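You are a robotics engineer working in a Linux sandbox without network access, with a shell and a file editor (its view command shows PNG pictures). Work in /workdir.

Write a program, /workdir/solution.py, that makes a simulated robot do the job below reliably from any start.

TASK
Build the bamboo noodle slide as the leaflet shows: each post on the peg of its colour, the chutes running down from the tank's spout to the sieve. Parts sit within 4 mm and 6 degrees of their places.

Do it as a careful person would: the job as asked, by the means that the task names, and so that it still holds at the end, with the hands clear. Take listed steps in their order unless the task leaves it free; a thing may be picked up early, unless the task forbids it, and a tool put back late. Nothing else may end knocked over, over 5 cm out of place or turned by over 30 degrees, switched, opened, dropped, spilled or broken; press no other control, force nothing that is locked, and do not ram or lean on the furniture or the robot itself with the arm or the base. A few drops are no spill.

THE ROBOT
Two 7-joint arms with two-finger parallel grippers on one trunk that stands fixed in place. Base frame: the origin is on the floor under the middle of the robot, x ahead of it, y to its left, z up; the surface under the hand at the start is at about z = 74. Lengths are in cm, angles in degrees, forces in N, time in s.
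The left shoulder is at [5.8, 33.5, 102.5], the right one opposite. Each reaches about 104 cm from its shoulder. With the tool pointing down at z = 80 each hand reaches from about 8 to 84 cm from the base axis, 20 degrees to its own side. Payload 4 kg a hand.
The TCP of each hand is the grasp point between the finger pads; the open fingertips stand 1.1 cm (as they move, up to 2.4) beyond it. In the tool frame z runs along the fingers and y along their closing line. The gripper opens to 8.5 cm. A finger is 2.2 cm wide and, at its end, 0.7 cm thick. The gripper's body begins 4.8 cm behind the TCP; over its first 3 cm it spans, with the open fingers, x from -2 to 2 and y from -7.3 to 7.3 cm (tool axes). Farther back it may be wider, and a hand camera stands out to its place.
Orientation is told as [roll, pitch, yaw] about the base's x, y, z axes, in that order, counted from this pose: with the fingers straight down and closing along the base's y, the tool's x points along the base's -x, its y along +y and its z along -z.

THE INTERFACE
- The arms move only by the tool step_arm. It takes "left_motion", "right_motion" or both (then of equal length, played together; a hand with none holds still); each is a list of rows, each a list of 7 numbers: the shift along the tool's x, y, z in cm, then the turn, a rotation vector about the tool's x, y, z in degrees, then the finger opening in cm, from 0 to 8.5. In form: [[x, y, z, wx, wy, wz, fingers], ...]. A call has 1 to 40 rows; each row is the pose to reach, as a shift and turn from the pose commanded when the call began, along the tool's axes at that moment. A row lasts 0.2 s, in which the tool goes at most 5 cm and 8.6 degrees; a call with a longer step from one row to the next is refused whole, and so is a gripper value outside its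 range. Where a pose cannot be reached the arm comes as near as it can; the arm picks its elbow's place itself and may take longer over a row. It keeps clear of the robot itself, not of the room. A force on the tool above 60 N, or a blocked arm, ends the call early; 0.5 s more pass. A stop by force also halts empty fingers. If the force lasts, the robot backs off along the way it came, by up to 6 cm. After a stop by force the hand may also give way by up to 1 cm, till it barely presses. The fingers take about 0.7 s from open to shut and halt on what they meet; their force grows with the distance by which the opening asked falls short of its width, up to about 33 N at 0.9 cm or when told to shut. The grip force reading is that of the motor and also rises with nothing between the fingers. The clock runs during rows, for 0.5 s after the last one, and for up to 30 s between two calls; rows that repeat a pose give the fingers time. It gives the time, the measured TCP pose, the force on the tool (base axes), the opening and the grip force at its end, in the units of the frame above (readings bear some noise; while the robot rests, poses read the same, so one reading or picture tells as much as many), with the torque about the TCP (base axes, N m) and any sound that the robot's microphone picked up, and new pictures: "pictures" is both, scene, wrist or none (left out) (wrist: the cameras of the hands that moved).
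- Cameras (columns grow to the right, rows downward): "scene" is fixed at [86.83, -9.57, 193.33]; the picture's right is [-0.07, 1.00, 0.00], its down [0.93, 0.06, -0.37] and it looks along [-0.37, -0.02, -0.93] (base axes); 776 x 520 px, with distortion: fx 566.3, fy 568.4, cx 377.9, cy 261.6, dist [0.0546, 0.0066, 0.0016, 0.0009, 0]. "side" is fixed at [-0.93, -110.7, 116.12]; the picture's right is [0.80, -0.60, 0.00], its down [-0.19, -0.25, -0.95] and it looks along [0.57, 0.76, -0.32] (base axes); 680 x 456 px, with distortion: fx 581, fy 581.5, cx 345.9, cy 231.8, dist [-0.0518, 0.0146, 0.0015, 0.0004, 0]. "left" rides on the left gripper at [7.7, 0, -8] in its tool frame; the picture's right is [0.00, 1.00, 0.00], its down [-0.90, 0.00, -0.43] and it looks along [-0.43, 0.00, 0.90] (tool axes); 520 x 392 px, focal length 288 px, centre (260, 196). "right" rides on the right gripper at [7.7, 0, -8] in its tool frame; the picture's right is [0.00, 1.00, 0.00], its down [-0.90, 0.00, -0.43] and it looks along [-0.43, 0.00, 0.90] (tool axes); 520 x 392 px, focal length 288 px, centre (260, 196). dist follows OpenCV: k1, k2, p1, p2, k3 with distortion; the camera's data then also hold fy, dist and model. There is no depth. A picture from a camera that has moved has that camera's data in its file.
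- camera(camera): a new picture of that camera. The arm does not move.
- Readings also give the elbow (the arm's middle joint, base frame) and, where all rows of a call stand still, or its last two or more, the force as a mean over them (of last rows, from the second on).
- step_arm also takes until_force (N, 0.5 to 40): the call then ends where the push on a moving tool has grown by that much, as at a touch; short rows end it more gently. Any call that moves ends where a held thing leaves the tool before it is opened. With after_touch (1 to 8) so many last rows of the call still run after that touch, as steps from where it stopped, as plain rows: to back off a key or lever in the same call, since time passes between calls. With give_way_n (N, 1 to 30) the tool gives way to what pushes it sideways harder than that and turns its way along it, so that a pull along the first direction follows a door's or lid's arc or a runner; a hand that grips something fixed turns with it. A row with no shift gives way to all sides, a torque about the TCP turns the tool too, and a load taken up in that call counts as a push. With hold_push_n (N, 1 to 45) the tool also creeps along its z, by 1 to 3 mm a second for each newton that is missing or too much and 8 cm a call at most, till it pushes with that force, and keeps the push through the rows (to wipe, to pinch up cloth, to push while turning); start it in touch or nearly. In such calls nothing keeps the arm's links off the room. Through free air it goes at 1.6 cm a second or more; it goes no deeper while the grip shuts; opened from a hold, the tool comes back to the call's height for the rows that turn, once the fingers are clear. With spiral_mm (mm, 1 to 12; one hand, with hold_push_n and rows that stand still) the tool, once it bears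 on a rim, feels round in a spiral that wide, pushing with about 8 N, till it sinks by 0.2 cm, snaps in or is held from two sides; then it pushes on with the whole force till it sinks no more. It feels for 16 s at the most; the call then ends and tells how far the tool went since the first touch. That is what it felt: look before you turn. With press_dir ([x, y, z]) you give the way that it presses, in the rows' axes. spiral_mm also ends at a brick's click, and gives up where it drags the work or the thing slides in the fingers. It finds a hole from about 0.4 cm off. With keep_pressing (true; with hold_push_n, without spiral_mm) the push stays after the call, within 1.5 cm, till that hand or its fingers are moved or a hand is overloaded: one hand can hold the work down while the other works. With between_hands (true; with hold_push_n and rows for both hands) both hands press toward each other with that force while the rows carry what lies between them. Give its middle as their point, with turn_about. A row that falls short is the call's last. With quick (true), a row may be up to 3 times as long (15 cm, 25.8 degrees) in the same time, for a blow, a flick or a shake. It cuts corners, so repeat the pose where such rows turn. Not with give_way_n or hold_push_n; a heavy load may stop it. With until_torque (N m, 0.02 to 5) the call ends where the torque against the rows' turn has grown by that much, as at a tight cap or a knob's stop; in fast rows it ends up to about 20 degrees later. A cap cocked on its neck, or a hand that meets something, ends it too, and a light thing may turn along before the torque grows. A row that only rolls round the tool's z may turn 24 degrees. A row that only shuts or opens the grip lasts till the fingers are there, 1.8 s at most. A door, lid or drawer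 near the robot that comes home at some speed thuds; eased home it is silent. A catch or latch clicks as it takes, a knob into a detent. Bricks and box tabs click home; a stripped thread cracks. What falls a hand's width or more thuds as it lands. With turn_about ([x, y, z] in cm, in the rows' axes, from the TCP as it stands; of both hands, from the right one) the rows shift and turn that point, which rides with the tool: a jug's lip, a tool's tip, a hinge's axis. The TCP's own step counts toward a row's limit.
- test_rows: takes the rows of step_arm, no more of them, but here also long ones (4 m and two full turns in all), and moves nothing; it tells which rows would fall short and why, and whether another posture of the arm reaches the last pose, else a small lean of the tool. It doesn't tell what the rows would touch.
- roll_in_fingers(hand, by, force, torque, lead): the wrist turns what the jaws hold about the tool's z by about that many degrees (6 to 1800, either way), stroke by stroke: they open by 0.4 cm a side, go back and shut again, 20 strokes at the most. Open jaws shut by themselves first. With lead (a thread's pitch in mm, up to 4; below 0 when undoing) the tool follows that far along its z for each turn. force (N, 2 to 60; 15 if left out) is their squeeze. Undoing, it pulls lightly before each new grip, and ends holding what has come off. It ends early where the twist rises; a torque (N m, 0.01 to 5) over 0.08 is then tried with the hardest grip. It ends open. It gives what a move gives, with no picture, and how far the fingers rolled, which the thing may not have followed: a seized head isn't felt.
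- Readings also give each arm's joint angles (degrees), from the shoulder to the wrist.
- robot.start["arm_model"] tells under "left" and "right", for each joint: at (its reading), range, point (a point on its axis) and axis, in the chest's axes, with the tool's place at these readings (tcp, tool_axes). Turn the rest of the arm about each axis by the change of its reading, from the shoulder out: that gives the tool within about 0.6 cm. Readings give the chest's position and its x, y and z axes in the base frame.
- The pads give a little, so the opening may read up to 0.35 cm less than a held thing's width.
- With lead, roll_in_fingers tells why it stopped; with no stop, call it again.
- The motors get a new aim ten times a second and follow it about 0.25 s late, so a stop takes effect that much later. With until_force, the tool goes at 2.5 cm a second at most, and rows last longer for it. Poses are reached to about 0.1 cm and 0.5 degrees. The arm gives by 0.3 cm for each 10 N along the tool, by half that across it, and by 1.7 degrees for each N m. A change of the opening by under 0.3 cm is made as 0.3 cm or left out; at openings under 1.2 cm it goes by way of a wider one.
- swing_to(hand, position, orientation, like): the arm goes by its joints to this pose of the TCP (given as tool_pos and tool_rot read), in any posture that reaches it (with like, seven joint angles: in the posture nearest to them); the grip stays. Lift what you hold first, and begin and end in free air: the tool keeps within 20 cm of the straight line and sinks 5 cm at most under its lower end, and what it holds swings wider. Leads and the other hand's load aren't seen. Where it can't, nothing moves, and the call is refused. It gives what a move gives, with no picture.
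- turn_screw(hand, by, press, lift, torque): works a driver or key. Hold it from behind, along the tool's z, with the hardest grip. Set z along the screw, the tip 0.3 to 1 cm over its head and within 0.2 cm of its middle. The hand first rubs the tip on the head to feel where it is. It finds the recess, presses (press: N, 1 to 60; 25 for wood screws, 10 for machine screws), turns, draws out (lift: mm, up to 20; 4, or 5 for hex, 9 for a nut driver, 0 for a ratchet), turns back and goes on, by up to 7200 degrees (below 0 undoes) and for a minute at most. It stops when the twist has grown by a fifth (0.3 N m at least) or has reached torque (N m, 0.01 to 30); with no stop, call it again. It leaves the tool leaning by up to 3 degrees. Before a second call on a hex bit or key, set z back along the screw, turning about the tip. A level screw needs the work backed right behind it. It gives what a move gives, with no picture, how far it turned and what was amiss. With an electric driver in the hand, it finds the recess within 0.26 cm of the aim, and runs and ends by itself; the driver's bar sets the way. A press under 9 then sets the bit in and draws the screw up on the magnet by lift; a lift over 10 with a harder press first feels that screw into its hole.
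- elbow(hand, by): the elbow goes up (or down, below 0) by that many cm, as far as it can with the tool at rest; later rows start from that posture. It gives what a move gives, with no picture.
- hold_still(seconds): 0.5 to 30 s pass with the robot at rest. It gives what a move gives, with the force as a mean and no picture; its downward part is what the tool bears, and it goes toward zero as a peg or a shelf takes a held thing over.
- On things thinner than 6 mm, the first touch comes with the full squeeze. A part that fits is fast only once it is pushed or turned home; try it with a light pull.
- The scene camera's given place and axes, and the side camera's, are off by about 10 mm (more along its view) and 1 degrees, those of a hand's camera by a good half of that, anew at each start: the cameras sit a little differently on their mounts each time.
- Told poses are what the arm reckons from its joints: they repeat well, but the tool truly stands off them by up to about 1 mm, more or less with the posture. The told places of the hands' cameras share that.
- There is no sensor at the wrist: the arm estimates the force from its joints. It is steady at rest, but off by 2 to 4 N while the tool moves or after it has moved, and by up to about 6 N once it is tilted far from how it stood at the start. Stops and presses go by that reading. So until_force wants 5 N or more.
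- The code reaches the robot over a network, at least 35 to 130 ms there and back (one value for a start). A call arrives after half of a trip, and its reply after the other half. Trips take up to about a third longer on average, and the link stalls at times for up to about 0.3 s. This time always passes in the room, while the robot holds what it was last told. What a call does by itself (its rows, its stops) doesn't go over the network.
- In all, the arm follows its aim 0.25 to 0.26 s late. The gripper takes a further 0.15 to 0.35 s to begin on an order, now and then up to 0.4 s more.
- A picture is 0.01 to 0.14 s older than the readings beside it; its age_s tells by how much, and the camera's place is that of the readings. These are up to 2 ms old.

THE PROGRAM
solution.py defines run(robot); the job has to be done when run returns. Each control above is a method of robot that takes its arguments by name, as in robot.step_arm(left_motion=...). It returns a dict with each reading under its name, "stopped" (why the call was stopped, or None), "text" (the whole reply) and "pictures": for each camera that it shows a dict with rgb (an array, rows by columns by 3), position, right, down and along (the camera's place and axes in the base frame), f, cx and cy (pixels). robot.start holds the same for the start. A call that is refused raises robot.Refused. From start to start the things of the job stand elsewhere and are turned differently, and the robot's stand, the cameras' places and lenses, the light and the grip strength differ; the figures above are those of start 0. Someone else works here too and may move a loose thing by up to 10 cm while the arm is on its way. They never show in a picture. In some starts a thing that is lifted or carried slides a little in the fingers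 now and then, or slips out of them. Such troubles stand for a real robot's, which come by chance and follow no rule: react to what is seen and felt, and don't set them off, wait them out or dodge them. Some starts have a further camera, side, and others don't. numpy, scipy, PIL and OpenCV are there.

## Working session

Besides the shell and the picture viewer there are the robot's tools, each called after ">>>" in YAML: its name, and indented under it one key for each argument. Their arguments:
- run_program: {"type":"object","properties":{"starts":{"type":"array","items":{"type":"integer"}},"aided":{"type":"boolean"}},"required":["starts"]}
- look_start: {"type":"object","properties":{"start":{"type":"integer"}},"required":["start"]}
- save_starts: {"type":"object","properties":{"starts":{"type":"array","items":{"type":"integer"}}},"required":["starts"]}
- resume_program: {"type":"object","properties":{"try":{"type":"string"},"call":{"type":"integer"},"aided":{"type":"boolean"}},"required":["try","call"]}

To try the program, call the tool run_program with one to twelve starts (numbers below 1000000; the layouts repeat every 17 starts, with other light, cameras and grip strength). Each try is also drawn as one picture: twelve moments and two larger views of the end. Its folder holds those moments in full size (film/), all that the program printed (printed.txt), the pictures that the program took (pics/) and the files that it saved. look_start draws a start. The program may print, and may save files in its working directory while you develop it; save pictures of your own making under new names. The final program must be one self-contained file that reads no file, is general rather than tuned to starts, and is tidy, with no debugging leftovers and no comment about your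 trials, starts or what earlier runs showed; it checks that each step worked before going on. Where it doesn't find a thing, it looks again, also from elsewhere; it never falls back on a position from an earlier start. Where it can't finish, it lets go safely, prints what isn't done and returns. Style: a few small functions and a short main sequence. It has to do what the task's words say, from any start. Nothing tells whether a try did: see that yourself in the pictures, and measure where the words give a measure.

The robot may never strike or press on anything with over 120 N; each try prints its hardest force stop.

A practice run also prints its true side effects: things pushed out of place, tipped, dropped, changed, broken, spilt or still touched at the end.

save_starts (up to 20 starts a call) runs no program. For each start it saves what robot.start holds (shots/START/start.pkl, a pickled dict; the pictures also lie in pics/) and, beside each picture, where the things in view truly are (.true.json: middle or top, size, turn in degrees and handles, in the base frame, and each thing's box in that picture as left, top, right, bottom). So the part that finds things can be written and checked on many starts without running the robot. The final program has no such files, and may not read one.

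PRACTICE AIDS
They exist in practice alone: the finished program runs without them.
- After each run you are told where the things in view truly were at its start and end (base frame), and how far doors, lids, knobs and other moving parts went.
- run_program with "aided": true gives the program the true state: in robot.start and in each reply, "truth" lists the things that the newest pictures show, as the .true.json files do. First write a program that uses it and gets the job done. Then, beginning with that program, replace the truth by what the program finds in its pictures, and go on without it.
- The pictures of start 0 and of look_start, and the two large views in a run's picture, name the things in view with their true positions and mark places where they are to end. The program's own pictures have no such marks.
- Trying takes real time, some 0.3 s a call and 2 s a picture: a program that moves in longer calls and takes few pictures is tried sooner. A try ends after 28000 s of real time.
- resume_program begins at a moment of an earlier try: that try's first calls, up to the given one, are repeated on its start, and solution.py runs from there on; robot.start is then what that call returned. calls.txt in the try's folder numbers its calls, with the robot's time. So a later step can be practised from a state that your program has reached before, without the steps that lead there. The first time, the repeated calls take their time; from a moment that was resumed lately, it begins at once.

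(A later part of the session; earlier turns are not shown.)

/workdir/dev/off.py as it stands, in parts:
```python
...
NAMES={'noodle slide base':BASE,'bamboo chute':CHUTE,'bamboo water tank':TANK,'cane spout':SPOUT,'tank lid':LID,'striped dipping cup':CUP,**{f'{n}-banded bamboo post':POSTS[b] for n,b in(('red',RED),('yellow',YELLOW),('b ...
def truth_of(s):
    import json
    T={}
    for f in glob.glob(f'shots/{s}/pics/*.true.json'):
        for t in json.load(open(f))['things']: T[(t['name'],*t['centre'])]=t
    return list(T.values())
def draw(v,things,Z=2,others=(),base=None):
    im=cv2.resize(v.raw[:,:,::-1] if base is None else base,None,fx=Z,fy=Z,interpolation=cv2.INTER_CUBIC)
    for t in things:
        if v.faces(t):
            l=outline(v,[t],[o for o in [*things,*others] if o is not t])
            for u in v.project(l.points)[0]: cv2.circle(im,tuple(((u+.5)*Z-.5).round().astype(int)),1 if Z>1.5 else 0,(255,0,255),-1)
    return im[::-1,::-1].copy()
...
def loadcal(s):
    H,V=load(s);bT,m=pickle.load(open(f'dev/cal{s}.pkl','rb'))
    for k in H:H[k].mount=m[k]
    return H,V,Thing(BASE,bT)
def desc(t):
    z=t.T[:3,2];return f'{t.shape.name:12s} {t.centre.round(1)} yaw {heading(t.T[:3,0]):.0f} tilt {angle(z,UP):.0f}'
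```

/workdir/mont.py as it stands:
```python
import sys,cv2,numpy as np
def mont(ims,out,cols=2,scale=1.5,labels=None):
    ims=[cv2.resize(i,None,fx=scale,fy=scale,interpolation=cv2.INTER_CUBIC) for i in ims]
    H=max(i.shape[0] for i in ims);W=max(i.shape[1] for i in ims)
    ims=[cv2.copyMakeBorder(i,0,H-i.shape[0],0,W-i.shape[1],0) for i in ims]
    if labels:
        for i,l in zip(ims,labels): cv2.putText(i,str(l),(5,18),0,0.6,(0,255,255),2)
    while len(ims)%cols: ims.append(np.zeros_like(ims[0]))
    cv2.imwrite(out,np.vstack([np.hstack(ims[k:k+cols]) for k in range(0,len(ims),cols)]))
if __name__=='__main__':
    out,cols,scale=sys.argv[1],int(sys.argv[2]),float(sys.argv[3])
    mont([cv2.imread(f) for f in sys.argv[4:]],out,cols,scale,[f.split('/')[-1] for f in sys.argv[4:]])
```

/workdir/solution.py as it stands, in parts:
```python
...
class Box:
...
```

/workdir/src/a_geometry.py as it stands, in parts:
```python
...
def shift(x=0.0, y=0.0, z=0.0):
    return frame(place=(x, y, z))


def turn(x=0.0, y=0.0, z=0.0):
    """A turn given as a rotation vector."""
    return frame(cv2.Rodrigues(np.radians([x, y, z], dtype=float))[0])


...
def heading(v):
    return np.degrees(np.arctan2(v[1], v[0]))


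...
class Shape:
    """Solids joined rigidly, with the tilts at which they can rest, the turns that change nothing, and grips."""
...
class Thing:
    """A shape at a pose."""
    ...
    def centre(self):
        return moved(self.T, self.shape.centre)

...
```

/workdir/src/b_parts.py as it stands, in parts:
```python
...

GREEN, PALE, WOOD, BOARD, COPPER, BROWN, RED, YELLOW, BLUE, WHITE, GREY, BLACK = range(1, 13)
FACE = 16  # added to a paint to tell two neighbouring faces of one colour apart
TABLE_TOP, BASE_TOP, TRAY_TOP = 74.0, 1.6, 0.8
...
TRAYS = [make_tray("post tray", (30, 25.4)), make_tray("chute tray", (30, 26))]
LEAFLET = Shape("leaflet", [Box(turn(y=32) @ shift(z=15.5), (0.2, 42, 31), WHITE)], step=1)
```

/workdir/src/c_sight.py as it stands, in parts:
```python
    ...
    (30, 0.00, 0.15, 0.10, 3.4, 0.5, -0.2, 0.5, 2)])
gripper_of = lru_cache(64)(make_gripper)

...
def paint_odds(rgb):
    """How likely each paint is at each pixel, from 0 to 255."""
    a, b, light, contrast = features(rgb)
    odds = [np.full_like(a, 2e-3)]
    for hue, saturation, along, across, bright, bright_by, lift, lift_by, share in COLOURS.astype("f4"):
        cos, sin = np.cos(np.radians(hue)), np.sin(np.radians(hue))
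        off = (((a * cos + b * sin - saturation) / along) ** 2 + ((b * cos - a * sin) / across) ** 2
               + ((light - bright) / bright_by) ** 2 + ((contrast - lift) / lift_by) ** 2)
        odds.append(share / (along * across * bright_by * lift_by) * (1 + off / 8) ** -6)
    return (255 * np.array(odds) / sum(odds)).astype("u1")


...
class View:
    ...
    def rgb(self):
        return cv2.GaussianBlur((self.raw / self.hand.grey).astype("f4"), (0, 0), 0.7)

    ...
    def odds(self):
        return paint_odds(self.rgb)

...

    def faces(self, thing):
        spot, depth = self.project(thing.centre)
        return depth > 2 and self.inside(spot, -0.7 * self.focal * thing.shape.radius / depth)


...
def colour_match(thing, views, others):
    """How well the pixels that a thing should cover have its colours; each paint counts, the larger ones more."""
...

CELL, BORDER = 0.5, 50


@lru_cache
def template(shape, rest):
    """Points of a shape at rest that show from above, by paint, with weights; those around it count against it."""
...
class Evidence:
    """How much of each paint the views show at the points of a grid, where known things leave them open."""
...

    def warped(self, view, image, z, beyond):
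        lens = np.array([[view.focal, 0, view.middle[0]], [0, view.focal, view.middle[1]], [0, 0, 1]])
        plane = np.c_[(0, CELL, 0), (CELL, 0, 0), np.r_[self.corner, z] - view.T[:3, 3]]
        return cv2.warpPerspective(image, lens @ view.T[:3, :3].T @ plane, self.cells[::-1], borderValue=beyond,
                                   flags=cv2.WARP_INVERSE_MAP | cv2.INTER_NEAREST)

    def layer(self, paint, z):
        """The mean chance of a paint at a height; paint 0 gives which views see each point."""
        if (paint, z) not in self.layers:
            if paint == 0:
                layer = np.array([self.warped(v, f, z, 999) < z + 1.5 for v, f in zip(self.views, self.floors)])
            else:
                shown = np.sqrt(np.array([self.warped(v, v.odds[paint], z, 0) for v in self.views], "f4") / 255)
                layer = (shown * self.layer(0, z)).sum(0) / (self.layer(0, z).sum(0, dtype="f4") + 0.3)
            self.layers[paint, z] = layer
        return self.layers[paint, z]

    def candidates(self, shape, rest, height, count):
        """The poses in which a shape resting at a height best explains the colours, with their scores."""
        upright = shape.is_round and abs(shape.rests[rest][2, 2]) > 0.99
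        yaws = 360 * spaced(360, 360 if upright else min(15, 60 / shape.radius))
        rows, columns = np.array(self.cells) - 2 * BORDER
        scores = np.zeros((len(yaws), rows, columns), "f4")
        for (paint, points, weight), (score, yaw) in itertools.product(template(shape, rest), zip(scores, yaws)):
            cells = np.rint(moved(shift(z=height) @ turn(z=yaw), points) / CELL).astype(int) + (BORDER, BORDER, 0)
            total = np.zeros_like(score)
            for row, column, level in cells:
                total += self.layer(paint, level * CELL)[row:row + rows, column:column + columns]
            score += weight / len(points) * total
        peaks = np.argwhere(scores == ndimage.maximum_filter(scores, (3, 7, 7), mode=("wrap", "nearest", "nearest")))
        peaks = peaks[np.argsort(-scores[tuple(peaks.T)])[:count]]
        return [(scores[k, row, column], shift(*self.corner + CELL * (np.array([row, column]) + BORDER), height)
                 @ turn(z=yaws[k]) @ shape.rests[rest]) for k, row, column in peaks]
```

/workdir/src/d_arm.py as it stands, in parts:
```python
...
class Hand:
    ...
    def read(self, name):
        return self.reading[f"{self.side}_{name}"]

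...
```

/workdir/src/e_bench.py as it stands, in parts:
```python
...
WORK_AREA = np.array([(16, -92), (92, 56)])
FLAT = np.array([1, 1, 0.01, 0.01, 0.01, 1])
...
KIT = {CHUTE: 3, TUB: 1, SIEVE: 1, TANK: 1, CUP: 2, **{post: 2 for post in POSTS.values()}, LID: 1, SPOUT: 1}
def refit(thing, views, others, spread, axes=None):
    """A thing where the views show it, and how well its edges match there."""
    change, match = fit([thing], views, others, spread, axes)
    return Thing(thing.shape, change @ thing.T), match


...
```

View /workdir/v/a.png

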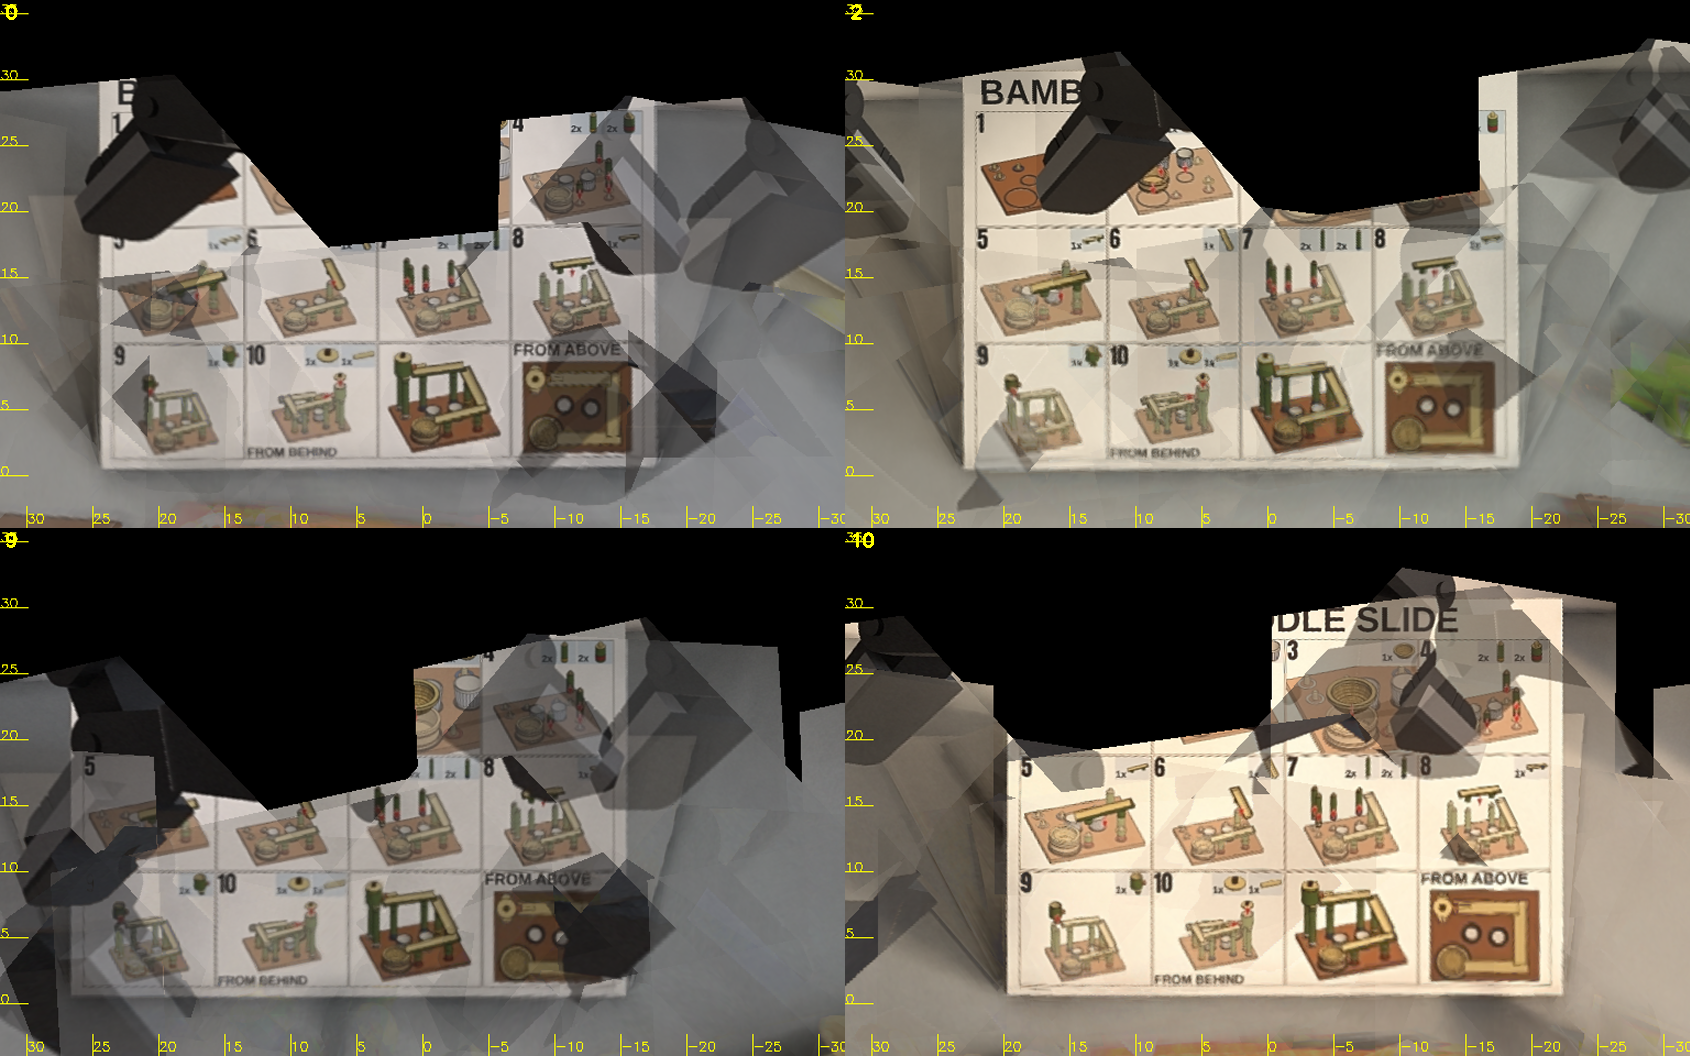

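```bash
cd /workdir && cat > dev/t3.py <<'E'
exec(open('dev/off.py').read())
ims=[]
for s in range(17):
    H,V,base=loadcal(s)
    E=Evidence(V,[base],*WORK_AREA)
    g=np.maximum(E.layer(GREY,74.),E.layer(WHITE,74.))
    im=np.dstack([g,g,g])*255
    im[...,2]+=E.layer(BROWN,74.5)*255
    ims.append(np.clip(im,0,255).astype('u1')[30:-30,30:-30][::-1,::-1].copy())
mont(ims,'v/a.png',4,1.35,range(17))
E
time python dev/t3.py
```

```text
real	0m13.811s
user	0m13.406s
sys	0m0.752s
```

View /workdir/v/a.png

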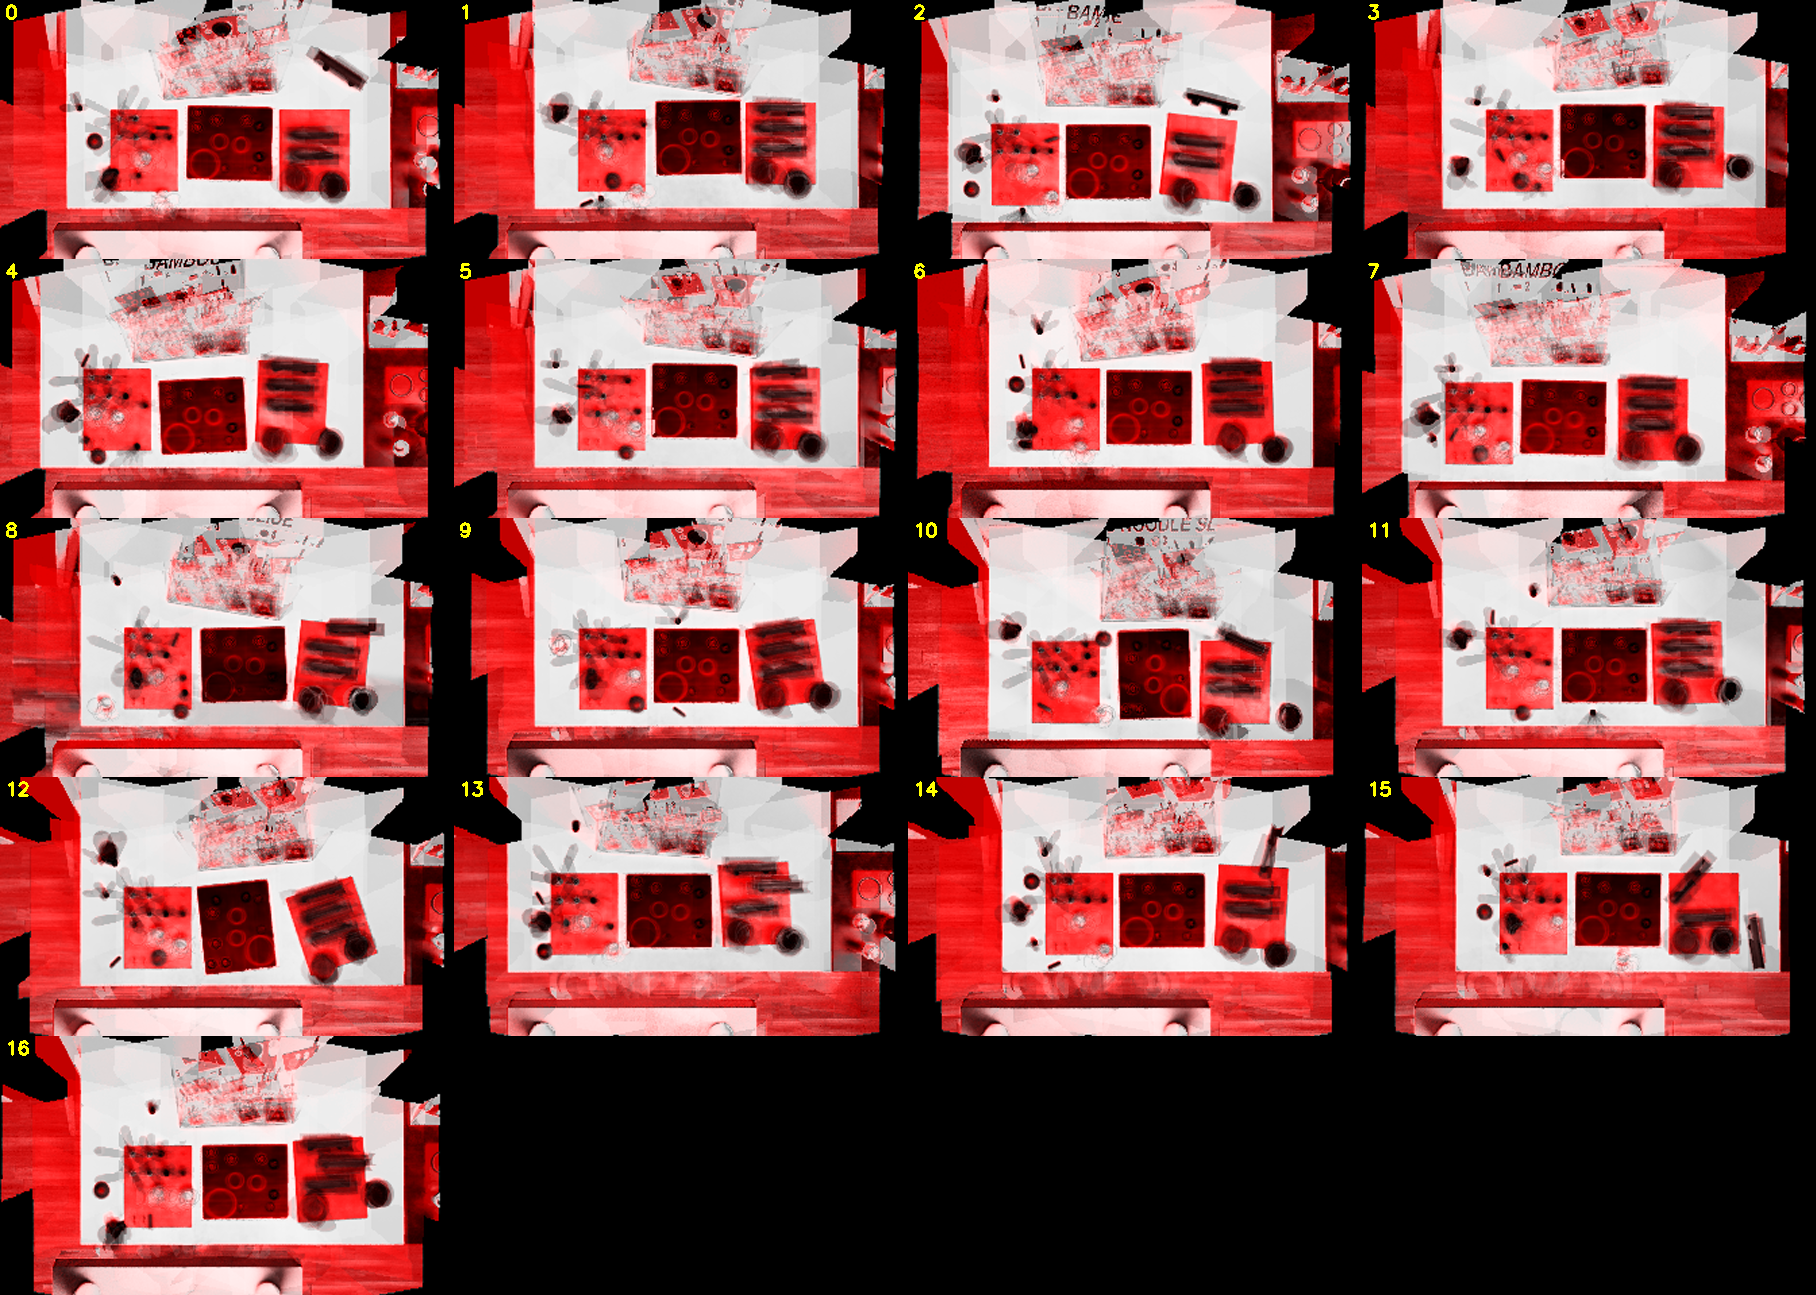

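```bash
cd /workdir && python - <<'E'
import re
p='src/b_parts.py';s=open(p).read()
s=s.replace("WHITE, GREY, BLACK = range(1, 13)","WHITE, GREY, BLACK, PRINT = range(1, 14)")
s=s.replace('''LEAFLET = Shape("leaflet", [Box(turn(y=32) @ shift(z=15.5), (0.2, 42, 31), WHITE)], step=1)''',
'''LEAFLET = Shape("leaflet", [Box(turn(y=30) @ shift(0.1, 0, 15.3), (0.2, 42, 30.6), PRINT)], step=1)''')
open(p,'w').write(s)
p='src/c_sight.py';s=open(p).read()
s=s.replace('''    return (255 * np.array(odds) / sum(odds)).astype("u1")''','''    busy = cv2.blur((contrast < -0.07).astype("f4"), (17, 17)) * cv2.blur(odds[WHITE] / sum(odds) + odds[GREY] / sum(odds), (17, 17))
    return (255 * np.array([*odds / sum(odds), np.minimum(8 * busy, 1)])).astype("u1")''')
s=s.replace('''    def candidates(self, shape, rest, height, count):''','''    def table(self):
        """The near right and far left corners of the grey top."""
        grey = np.maximum(self.layer(GREY, TABLE_TOP), self.layer(WHITE, TABLE_TOP)) > 0.6
        labels = ndimage.label(ndimage.binary_opening(grey, np.ones((3, 3))))[0]
        top = labels == np.bincount(labels[labels > 0]).argmax()
        rows, columns = top[top.sum(1) > 20], top[:, top.sum(0) > 20]
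        near, right = np.percentile(columns.argmax(0), 30), np.median(rows.argmax(1))
        left = top.shape[1] - np.median(rows[:, ::-1].argmax(1))
        return self.corner + CELL * np.array([(near, right), (len(top) - BORDER, left)])

    def candidates(self, shape, rest, height, count):''')
open(p,'w').write(s)
E
cat > dev/t1.py <<'E'
exec(open('dev/off.py').read())
ims=[]
for s in map(int,sys.argv[1:]):
    H,V,base=loadcal(s)
    area=Evidence(V,[base],*WORK_AREA).table()
    E=Evidence(V,[base],*area);print(s,area.ravel(),base.centre)
    for sh,n in [(LEAFLET,2),(TRAYS[0],3)]:
        t=time.time()
        C=E.candidates(sh,0,TABLE_TOP,n)
        for sc,T in C:
            th,m=refit(Thing(sh,T),V,[base],FLAT*(1.5,1.5,1,1,1,3))
            print(round(float(sc),2),desc(Thing(sh,T)),'->',desc(th),round(m,2),round(colour_match(th,V,[base]),2))
    ims+=[v.odds[PRINT][::-1,::-1] for v in V[:3]]
mont([cv2.cvtColor(i.copy(),cv2.COLOR_GRAY2BGR) for i in ims],'v/a.png',6,.6)
E
python dev/t1.py 0 2 9 10
```

```text
0 [ 25.  -78.5  92.   41.5] [ 48.54 -19.33  75.72]
0.69 leaflet      [ 70.  -15.5  87.3] yaw -166 tilt 0 -> leaflet      [ 70.9 -15.9  87.3] yaw -166 tilt 0 0.11 0.91
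0.66 leaflet      [ 70.  -13.5  87.3] yaw 178 tilt 0 -> leaflet      [ 69.6 -15.9  87.3] yaw 180 tilt 0 0.12 0.91
0.67 post tray    [46.5 12.5 74.4] yaw 180 tilt 0 -> post tray    [46.  12.6 74.4] yaw -180 tilt 0 0.51 0.74
0.65 post tray    [44.  13.5 74.4] yaw 95 tilt 0 -> post tray    [43.8 14.9 74.4] yaw 90 tilt 0 0.39 0.67
0.64 post tray    [48.  10.5 74.4] yaw -89 tilt 0 -> post tray    [48.2  9.8 74.4] yaw -90 tilt 0 0.34 0.65
2 [ 19.5 -68.5  92.   51. ] [41.77 -8.48 75.69]
0.66 leaflet      [65.  -8.  87.3] yaw 180 tilt 0 -> leaflet      [65.  -7.3 87.3] yaw 177 tilt 0 0.11 0.92
0.65 leaflet      [68.5 -7.5 87.3] yaw 180 tilt 0 -> leaflet      [67.8 -6.8 87.3] yaw 177 tilt 0 0.09 0.84
0.68 post tray    [41.5 22.5 74.4] yaw 180 tilt 0 -> post tray    [40.9 22.6 74.4] yaw -180 tilt 0 0.52 0.73
0.64 post tray    [41.  22.  74.4] yaw 2 tilt 0 -> post tray    [40.9 22.6 74.4] yaw 0 tilt 0 0.52 0.72
0.64 post tray    [40.  22.5 74.4] yaw 168 tilt 0 -> post tray    [40.9 22.6 74.4] yaw -180 tilt 0 0.53 0.73
9 [ 24.5 -83.5  92.   36. ] [ 46.9  -24.01  75.69]
0.67 leaflet      [ 74.  -17.5  87.3] yaw -155 tilt 0 -> leaflet      [ 73.1 -19.7  87.3] yaw -155 tilt 0 0.1 0.87
0.66 leaflet      [ 72.  -18.5  87.3] yaw 175 tilt 0 -> leaflet      [ 70.3 -18.3  87.3] yaw 173 tilt 0 0.12 0.91
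0.68 post tray    [45.   6.5 74.4] yaw -2 tilt 0 -> post tray    [45.9  7.2 74.4] yaw 0 tilt 0 0.49 0.7
0.67 post tray    [45.5  7.  74.4] yaw 180 tilt 0 -> post tray    [45.9  7.2 74.4] yaw -180 tilt 0 0.49 0.7
0.63 post tray    [44.   8.  74.4] yaw 20 tilt 0 -> post tray    [46.2  6.6 74.4] yaw 13 tilt 0 0.11 0.67
10 [ 20. -84.  92.  36.] [ 43.95 -25.55  75.67]
0.65 leaflet      [ 67.5 -29.   87.3] yaw -175 tilt 0 -> leaflet      [ 68.3 -27.4  87.3] yaw -176 tilt 0 0.11 0.89
0.64 leaflet      [ 69.5 -24.5  87.3] yaw 164 tilt 0 -> leaflet      [ 69.7 -25.7  87.3] yaw 164 tilt 0 0.14 0.81
0.7 post tray    [40.   7.  74.4] yaw -2 tilt 0 -> post tray    [41.   7.6 74.4] yaw 0 tilt 0 0.45 0.75
0.68 post tray    [40.5  7.5 74.4] yaw 180 tilt 0 -> post tray    [41.   7.6 74.4] yaw -180 tilt 0 0.45 0.75
0.68 post tray    [42.   7.  74.4] yaw -68 tilt 0 -> post tray    [41.7  6.  74.4] yaw -66 tilt 0 0.11 0.65
```

View /workdir/v/a.png

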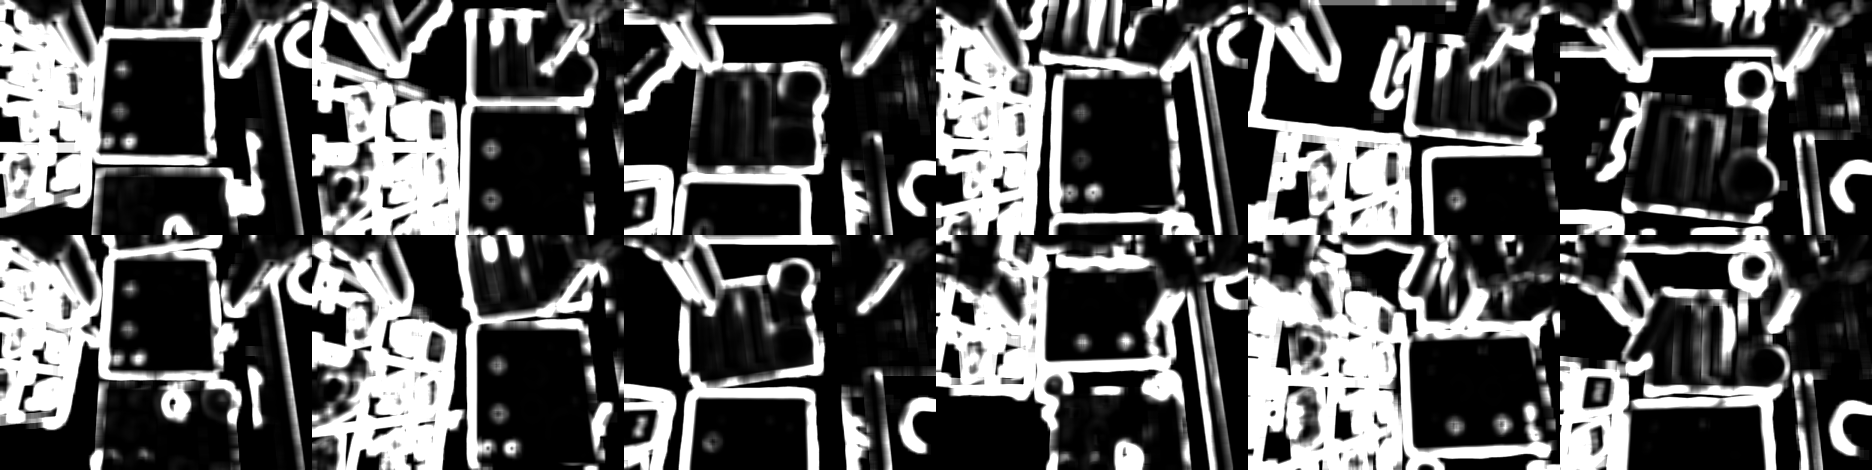

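```bash
cd /workdir && python - <<'E'
p='src/b_parts.py';s=open(p).read()
s=s.replace("WHITE, GREY, BLACK, PRINT = range(1, 14)","WHITE, GREY, BLACK = range(1, 13)")
s=s.replace('''LEAFLET = Shape("leaflet", [Box(turn(y=30) @ shift(0.1, 0, 15.3), (0.2, 42, 30.6), PRINT)], step=1)''',
'''PAGE = turn(y=30)
LEAFLET = Shape("leaflet", [Box(PAGE @ shift(0.1, 0, 15.3), (0.2, 42, 30.6), WHITE)], step=0.7)''')
open(p,'w').write(s)
p='src/c_sight.py';s=open(p).read()
s=s.replace('''    busy = cv2.blur((contrast < -0.07).astype("f4"), (17, 17)) * cv2.blur(odds[WHITE] / sum(odds) + odds[GREY] / sum(odds), (17, 17))
    return (255 * np.array([*odds / sum(odds), np.minimum(8 * busy, 1)])).astype("u1")''','''    return (255 * np.array(odds) / sum(odds)).astype("u1")''')
a=s.index("    def warped(self, view");b=s.index("    def layer(self")
s=s[:a]+s[b:]
s=s.replace('''            if paint == 0:
                layer = np.array([self.warped(v, f, z, 999) < z + 1.5 for v, f in zip(self.views, self.floors)])
            else:
                shown = np.sqrt(np.array([self.warped(v, v.odds[paint], z, 0) for v in self.views], "f4") / 255)
''','''            grid = shift(*self.corner, z), self.cells
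            if paint == 0:
                layer = np.array([v.flattened(f, *grid, 999) < z + 1.5 for v, f in zip(self.views, self.floors)])
            else:
                layer = np.sqrt(np.array([v.flattened(v.odds[paint], *grid) for v in self.views], "f4") / 255)
'''.replace("layer = np.sqrt","shown = np.sqrt"))
s=s.replace('''    def faces(self, thing):''','''    def flattened(self, image, plane, cells, beyond=0):
        """An image of this view laid on a grid of cells along a frame's x (rows) and y (columns)."""
        lens = np.array([[self.focal, 0, self.middle[0]], [0, self.focal, self.middle[1]], [0, 0, 1]])
        warp = lens @ (inv(self.T) @ plane)[:3, [1, 0, 3]] * (CELL, CELL, 1)
        return cv2.warpPerspective(image, warp, cells[::-1], borderValue=beyond,
                                   flags=cv2.WARP_INVERSE_MAP | cv2.INTER_NEAREST)

    def faces(self, thing):''')
s=s.replace("CELL, BORDER = 0.5, 50\n\n\n@lru_cache","\n@lru_cache").replace("gripper_of = lru_cache","CELL, BORDER = 0.5, 50\ngripper_of = lru_cache")
open(p,'w').write(s)
E
cat >> src/e_bench.py <<'E'


def find_leaflet(views, base):
    """The leaflet stands where the views agree on what is printed on its page."""
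    def agreed(x, yaw):
        plane = shift(x, base.centre[1], TABLE_TOP) @ turn(z=yaw) @ PAGE @ turn(y=-90) @ shift(y=-40)
        shown = np.array([view.flattened(detail, plane, (40, 160)) for view, detail in zip(views, details)])
        return np.convolve(np.cbrt(shown.sum(0) ** 2 - (shown ** 2).sum(0)).sum(0), np.ones(84), "valid")

    greys = [np.log(view.rgb.mean(2) + 8) for view in views]
    details = [np.clip(cv2.GaussianBlur(g, (0, 0), 2) - cv2.GaussianBlur(g, (0, 0), 7), -0.1, 0.1) for g in greys]
    x, yaw = base.centre[0] + 24, 0
    for xs, yaws in ((np.arange(-12, 13), np.arange(-15, 16, 3)), (np.arange(-3, 4) / 4, np.arange(-2, 3))):
        x, yaw = max(itertools.product(x + xs, yaw + yaws), key=lambda guess: agreed(*guess).max())
    aside = CELL * agreed(x, yaw).argmax() - 19
    return Thing(LEAFLET, shift(x, base.centre[1], TABLE_TOP) @ turn(z=yaw) @ shift(y=aside))
E
cat > dev/t1.py <<'E'
exec(open('dev/off.py').read())
ims=[]
for s in map(int,sys.argv[1:]):
    H,V,base=loadcal(s);[v.odds for v in V]
    t=time.time();L=find_leaflet(V,base);t=time.time()-t
    th,m=refit(L,V,[base],FLAT*(.3,1.5,1,1,1,.5))
    print(s,L.T[:2,3],round(heading(L.T[:3,0]),1),th.T[:2,3],round(heading(th.T[:3,0]),1),round(m,2),round(t,1),base.T[:2,3])
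    ims+=[draw(V[k],[th],1) for k in (1,11)]
mont(ims,'v/a.png',6,.6)
E
python dev/t1.py $(seq 0 16)
```

```text
0 [ 65.19 -14.34] 4.0 [ 65.92 -15.88] 3.6 0.57 0.4 [ 48.54 -19.33]
1 [ 68.12 -20.86] -8.0 [ 68.93 -19.94] -8.2 0.62 0.4 [ 50.57 -24.82]
2 [61.59 -4.48] -1.0 [62.06 -6.47] -1.1 0.62 0.4 [41.77 -8.48]
3 [ 67.99 -25.44] 3.0 [ 68.63 -26.83] 3.0 0.64 0.4 [ 49.14 -23.44]
4 [64.26 -3.32] 5.0 [64.9  -4.68] 4.8 0.61 0.4 [43.53 -9.3 ]
5 [ 67.03 -25.29] -7.0 [ 67.46 -25.49] -7.3 0.63 0.4 [ 49.02 -23.31]
6 [ 64.76 -17.53] 5.0 [ 65.58 -19.37] 5.3 0.56 0.4 [ 46.53 -23.5 ]
7 [61.34 -1.34] 0.0 [61.95 -3.08] 0.4 0.61 0.4 [42.84 -8.84]
8 [ 66.56 -16.54] -9.0 [ 67.18 -16.95] -9.4 0.56 0.4 [ 47.31 -24.44]
9 [ 68.28 -18.04] -6.0 [ 68.86 -18.35] -5.5 0.57 0.4 [ 46.9  -24.01]
10 [ 63.2  -25.05] 0.0 [ 63.55 -26.86] 0.5 0.62 0.4 [ 43.95 -25.55]
11 [ 68.28 -24.97] 0.0 [ 68.79 -24.18] 0.4 0.63 0.4 [ 47.03 -23.97]
12 [ 68.31 -28.85] 5.0 [ 68.97 -28.86] 4.9 0.58 0.4 [ 46.2  -21.88]
13 [72.37 -6.48] -3.0 [73.   -7.05] -3.3 0.56 0.4 [ 51.98 -13.97]
14 [ 71.35 -29.29] 1.0 [ 72.09 -28.38] 1.3 0.67 0.3 [ 52.08 -28.29]
15 [ 71.9  -30.05] 0.0 [ 72.65 -29.06] -0.4 0.68 0.4 [ 52.4  -29.05]
16 [ 67.73 -20.54] 2.0 [ 68.42 -21.72] 2.2 0.6 0.4 [ 47.63 -25.04]
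```

View /workdir/v/a.png

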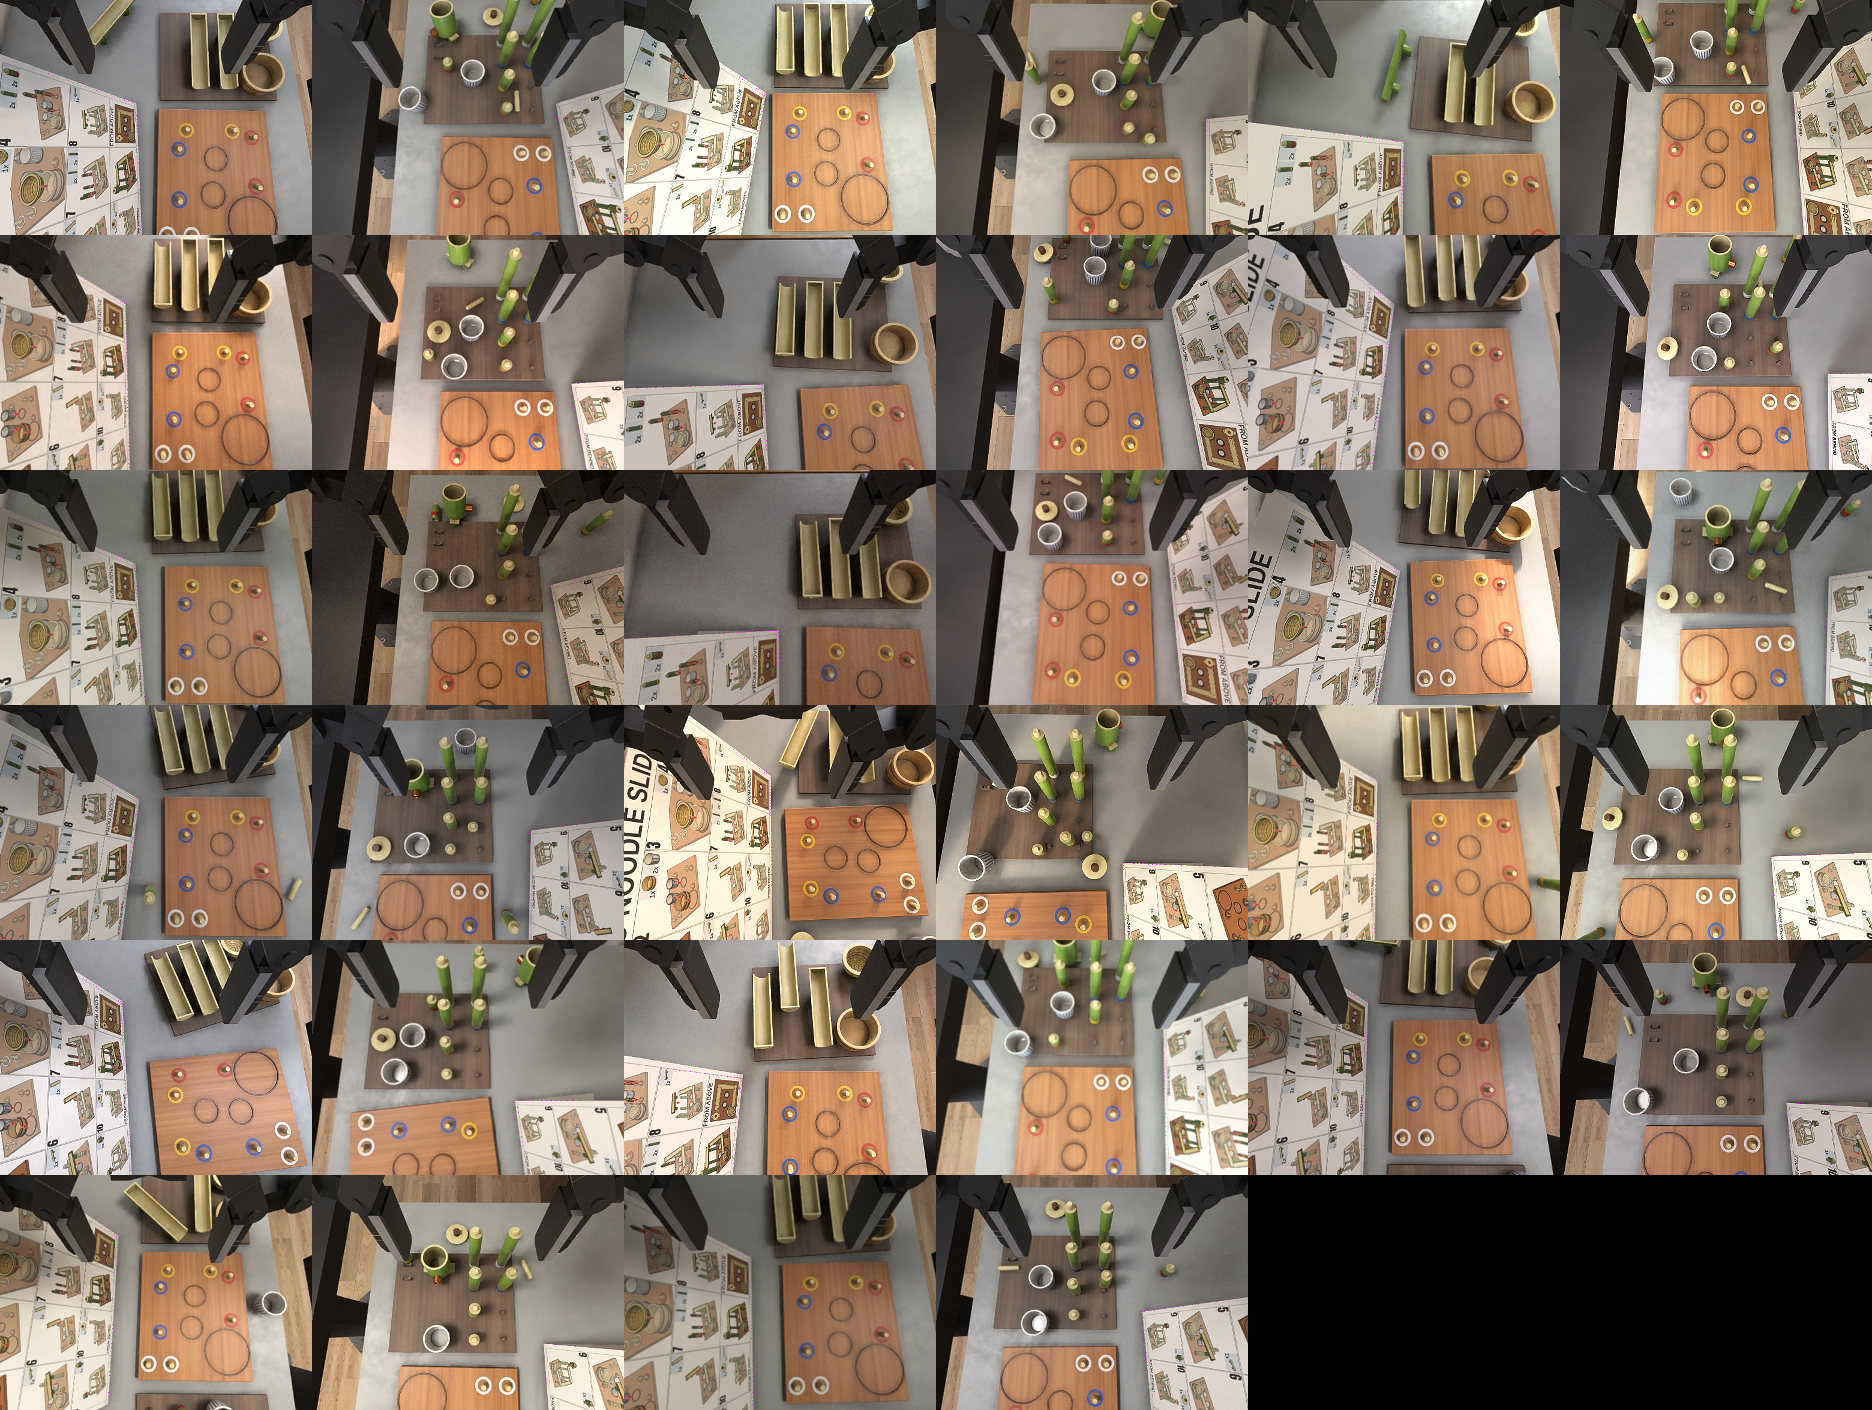

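```bash
cd /workdir && python - <<'E'
p='src/b_parts.py';s=open(p).read()
s=s.replace("shift(0.1, 0, 15.3), (0.2, 42, 30.6)","shift(0.1, 0, 15.6), (0.2, 42, 30)")
open(p,'w').write(s)
p='src/e_bench.py';s=open(p).read()
s=s.replace('''    return Thing(LEAFLET, shift(x, base.centre[1], TABLE_TOP) @ turn(z=yaw) @ shift(y=aside))
''','''    rough = Thing(LEAFLET, shift(x, base.centre[1], TABLE_TOP) @ turn(z=yaw) @ shift(y=aside))
    return refit(rough, views, [base], FLAT * (0.3, 1.5, 1, 1, 1, 0.5))[0]
''')
open(p,'w').write(s)
E
cat > dev/t4.py <<'E'
exec(open('dev/off.py').read())
def nearest_truth(s,th):
    c=[t for t in truth_of(s) if NAMES.get(t['name']) is th.shape]
    if not c: return ''
    t=min(c,key=lambda t:norm(np.array(t['centre'])-th.centre));d=norm(np.array(t['centre'])-th.centre)
    return f"d={d:.2f} {t['centre']} {t['yaw']} {t['tilt']}" if d<3 else 'FALSE'
for s in map(int,sys.argv[1:]):
    H,V,base=loadcal(s)
    known=[base,find_leaflet(V,base)]
    area=Evidence(V,[base],*WORK_AREA).table()
    print('---',s)
    for sh,n in KIT.items():
        t=time.time()
        E=Evidence(V,known,*area)
        C=E.candidates(sh,0,TABLE_TOP+.4,n+2);t1=time.time()-t
        R=[]
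        for sc,T in C:
            th,m=refit(Thing(sh,T),V,known,(.6,.6,.5,4,4,6))
            th,m=refit(th,V,known,(.2,.2,.2,2,2,2))
            c=colour_match(th,V,known);R.append((m*c,th))
            print(f'{sc:.2f} m {m:.2f} c {c:.2f} mc {m*c:.2f}',desc(th),nearest_truth(s,th))
        k=0
        for q,th in sorted(R,key=lambda r:-r[0]):
            if k<n and all(norm(o.centre-th.centre)>2 for o in known): known.append(th);k+=1
        print('   t',round(t1,1),round(time.time()-t,1))
E
python dev/t4.py 0
```

```text
--- 0
0.68 m 0.64 c 0.88 mc 0.56 chute        [ 74.  -59.5  76.3] yaw 59 tilt 9 d=0.32 [73.7, -59.7, 76.4] -122.0 0
0.67 m 0.69 c 0.91 mc 0.63 chute        [ 51.4 -49.6  77.3] yaw 90 tilt 0 d=0.08 [51.4, -49.6, 77.2] 90.0 0
0.67 m 0.69 c 0.89 mc 0.62 chute        [ 73.9 -59.6  76.4] yaw -121 tilt 2 d=0.18 [73.7, -59.7, 76.4] -122.0 0
0.65 m 0.71 c 0.88 mc 0.63 chute        [ 44.6 -49.6  77.3] yaw 90 tilt 2 d=0.06 [44.6, -49.6, 77.2] 90.0 0
0.65 m 0.68 c 0.89 mc 0.60 chute        [ 44.6 -49.7  77.3] yaw -90 tilt 8 d=0.16 [44.6, -49.6, 77.2] 90.0 0
   t 0.6 1.6
0.48 m 0.35 c 0.63 mc 0.22 tub          [ 36.4 -43.6  76.9] yaw -180 tilt 0 
0.36 m 0.12 c 0.32 mc 0.04 tub          [ 31.5 -57.2  77.1] yaw -179 tilt 5 
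0.19 m 0.05 c 0.15 mc 0.01 tub          [ 57.8 -28.8  75.8] yaw 180 tilt 5 
   t 0.4 0.9
0.63 m 0.74 c 0.75 mc 0.56 sieve        [ 34.  -57.3  76.4] yaw 180 tilt 0 
0.17 m 0.08 c 0.13 mc 0.01 sieve        [49.4 27.3 74.9] yaw 178 tilt 6 
0.17 m 0.11 c 0.18 mc 0.02 sieve        [34.8 24.1 76.3] yaw 179 tilt 1 
   t 0.3 0.6
0.38 m 0.54 c 0.76 mc 0.41 tank         [36.7 26.  78.4] yaw 53 tilt 9 d=1.55 [35.6, 24.9, 78.5] -142.0 9
0.36 m 0.65 c 0.77 mc 0.50 tank         [35.6 24.8 78.5] yaw -141 tilt 9 d=0.06 [35.6, 24.9, 78.5] -142.0 9
0.36 m 0.48 c 0.77 mc 0.37 tank         [35.6 25.8 78.4] yaw 142 tilt 9 d=0.94 [35.6, 24.9, 78.5] -142.0 9
   t 0.7 1.1
0.41 m 0.63 c 0.48 mc 0.30 cup          [43.2 11.7 77.1] yaw -180 tilt 1 d=0.04 [43.2, 11.7, 77.1] -90.0 0
0.34 m 0.20 c 0.49 mc 0.10 cup          [ 68.  -14.5  76.7] yaw 180 tilt 4 FALSE
0.32 m 0.53 c 0.36 mc 0.19 cup          [29.1  5.2 76.7] yaw -180 tilt 12 FALSE
0.31 m 0.22 c 0.36 mc 0.08 cup          [ 69.3 -33.7  76.4] yaw -180 tilt 2 FALSE
   t 0.4 0.8
0.53 m 0.52 c 0.82 mc 0.43 white post   [51.  21.6 83. ] yaw 180 tilt 0 d=0.15 [51.0, 21.6, 82.8] -90.0 0
0.49 m 0.55 c 0.83 mc 0.46 white post   [57.8 21.7 82.9] yaw 180 tilt 0 d=0.16 [57.8, 21.6, 82.8] -90.0 0
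0.27 m 0.30 c 0.58 mc 0.17 white post   [57.8 15.5 82.9] yaw 180 tilt 0 FALSE
0.25 m 0.23 c 0.55 mc 0.13 white post   [51.  15.5 82.9] yaw 180 tilt 0 FALSE
   t 0.7 1.1
0.54 m 0.48 c 0.79 mc 0.38 blue post    [51.  15.4 81.2] yaw 180 tilt 0 d=0.13 [51.0, 15.4, 81.1] -90.0 0
0.50 m 0.53 c 0.84 mc 0.45 blue post    [57.8 15.5 81.2] yaw 180 tilt 0 d=0.15 [57.8, 15.4, 81.1] -90.0 0
0.22 m 0.19 c 0.53 mc 0.10 blue post    [50.8  9.1 80.8] yaw -180 tilt 4 FALSE
0.17 m 0.00 c 0.32 mc 0.00 blue post    [72.  -2.5 80.7] yaw 180 tilt 0 FALSE
   t 0.7 1.1
0.49 m 0.44 c 0.76 mc 0.34 yellow post  [51.   9.2 79.4] yaw -180 tilt 0 d=0.17 [51.0, 9.2, 79.2] -90.0 0
0.40 m 0.44 c 0.72 mc 0.32 yellow post  [61.6 36.3 78.5] yaw 180 tilt 0 d=0.13 [61.6, 36.2, 78.4] -4.0 0
0.19 m 0.17 c 0.38 mc 0.06 yellow post  [51.   3.  79.3] yaw 180 tilt 1 FALSE
0.17 m 0.11 c 0.08 mc 0.01 yellow post  [ 69.  -33.8  79.4] yaw -180 tilt 7 FALSE
   t 0.6 1.0
0.44 m 0.45 c 0.71 mc 0.32 red post     [37.2 14.3 77.4] yaw 180 tilt 0 d=0.11 [37.2, 14.3, 77.3] -138.0 0
0.43 m 0.47 c 0.75 mc 0.35 red post     [51.   3.  77.5] yaw 180 tilt 1 d=0.17 [51.0, 3.0, 77.3] -90.0 0
0.19 m 0.11 c 0.25 mc 0.03 red post     [ 68.  -28.6  76.6] yaw -180 tilt 4 FALSE
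0.18 m 0.00 c 0.00 mc 0.00 red post     [ 69.5 -23.   76.9] yaw 180 tilt 0 FALSE
   t 0.5 0.9
0.72 m 0.81 c 0.86 mc 0.69 lid          [49.2 30.4 75.3] yaw 180 tilt 2 d=0.05 [49.2, 30.4, 75.3] -135.0 0
0.49 m 0.14 c 0.47 mc 0.07 lid          [56.5  5.2 75.5] yaw -180 tilt 5 FALSE
0.40 m 0.20 c 0.51 mc 0.10 lid          [52.1  5.7 75.6] yaw 180 tilt 4 FALSE
   t 0.4 0.7
0.73 m 0.75 c 0.86 mc 0.64 spout        [54.3  5.5 75.4] yaw -100 tilt 90 d=0.05 [54.3, 5.4, 75.4] -91.0 18
0.72 m 0.75 c 0.86 mc 0.64 spout        [54.3  5.4 75.4] yaw -100 tilt 90 d=0.05 [54.3, 5.4, 75.4] -91.0 18
0.57 m 0.00 c 0.00 mc 0.00 spout        [ 68.5 -29.5  75. ] yaw -98 tilt 90 FALSE
   t 0.4 0.7
```

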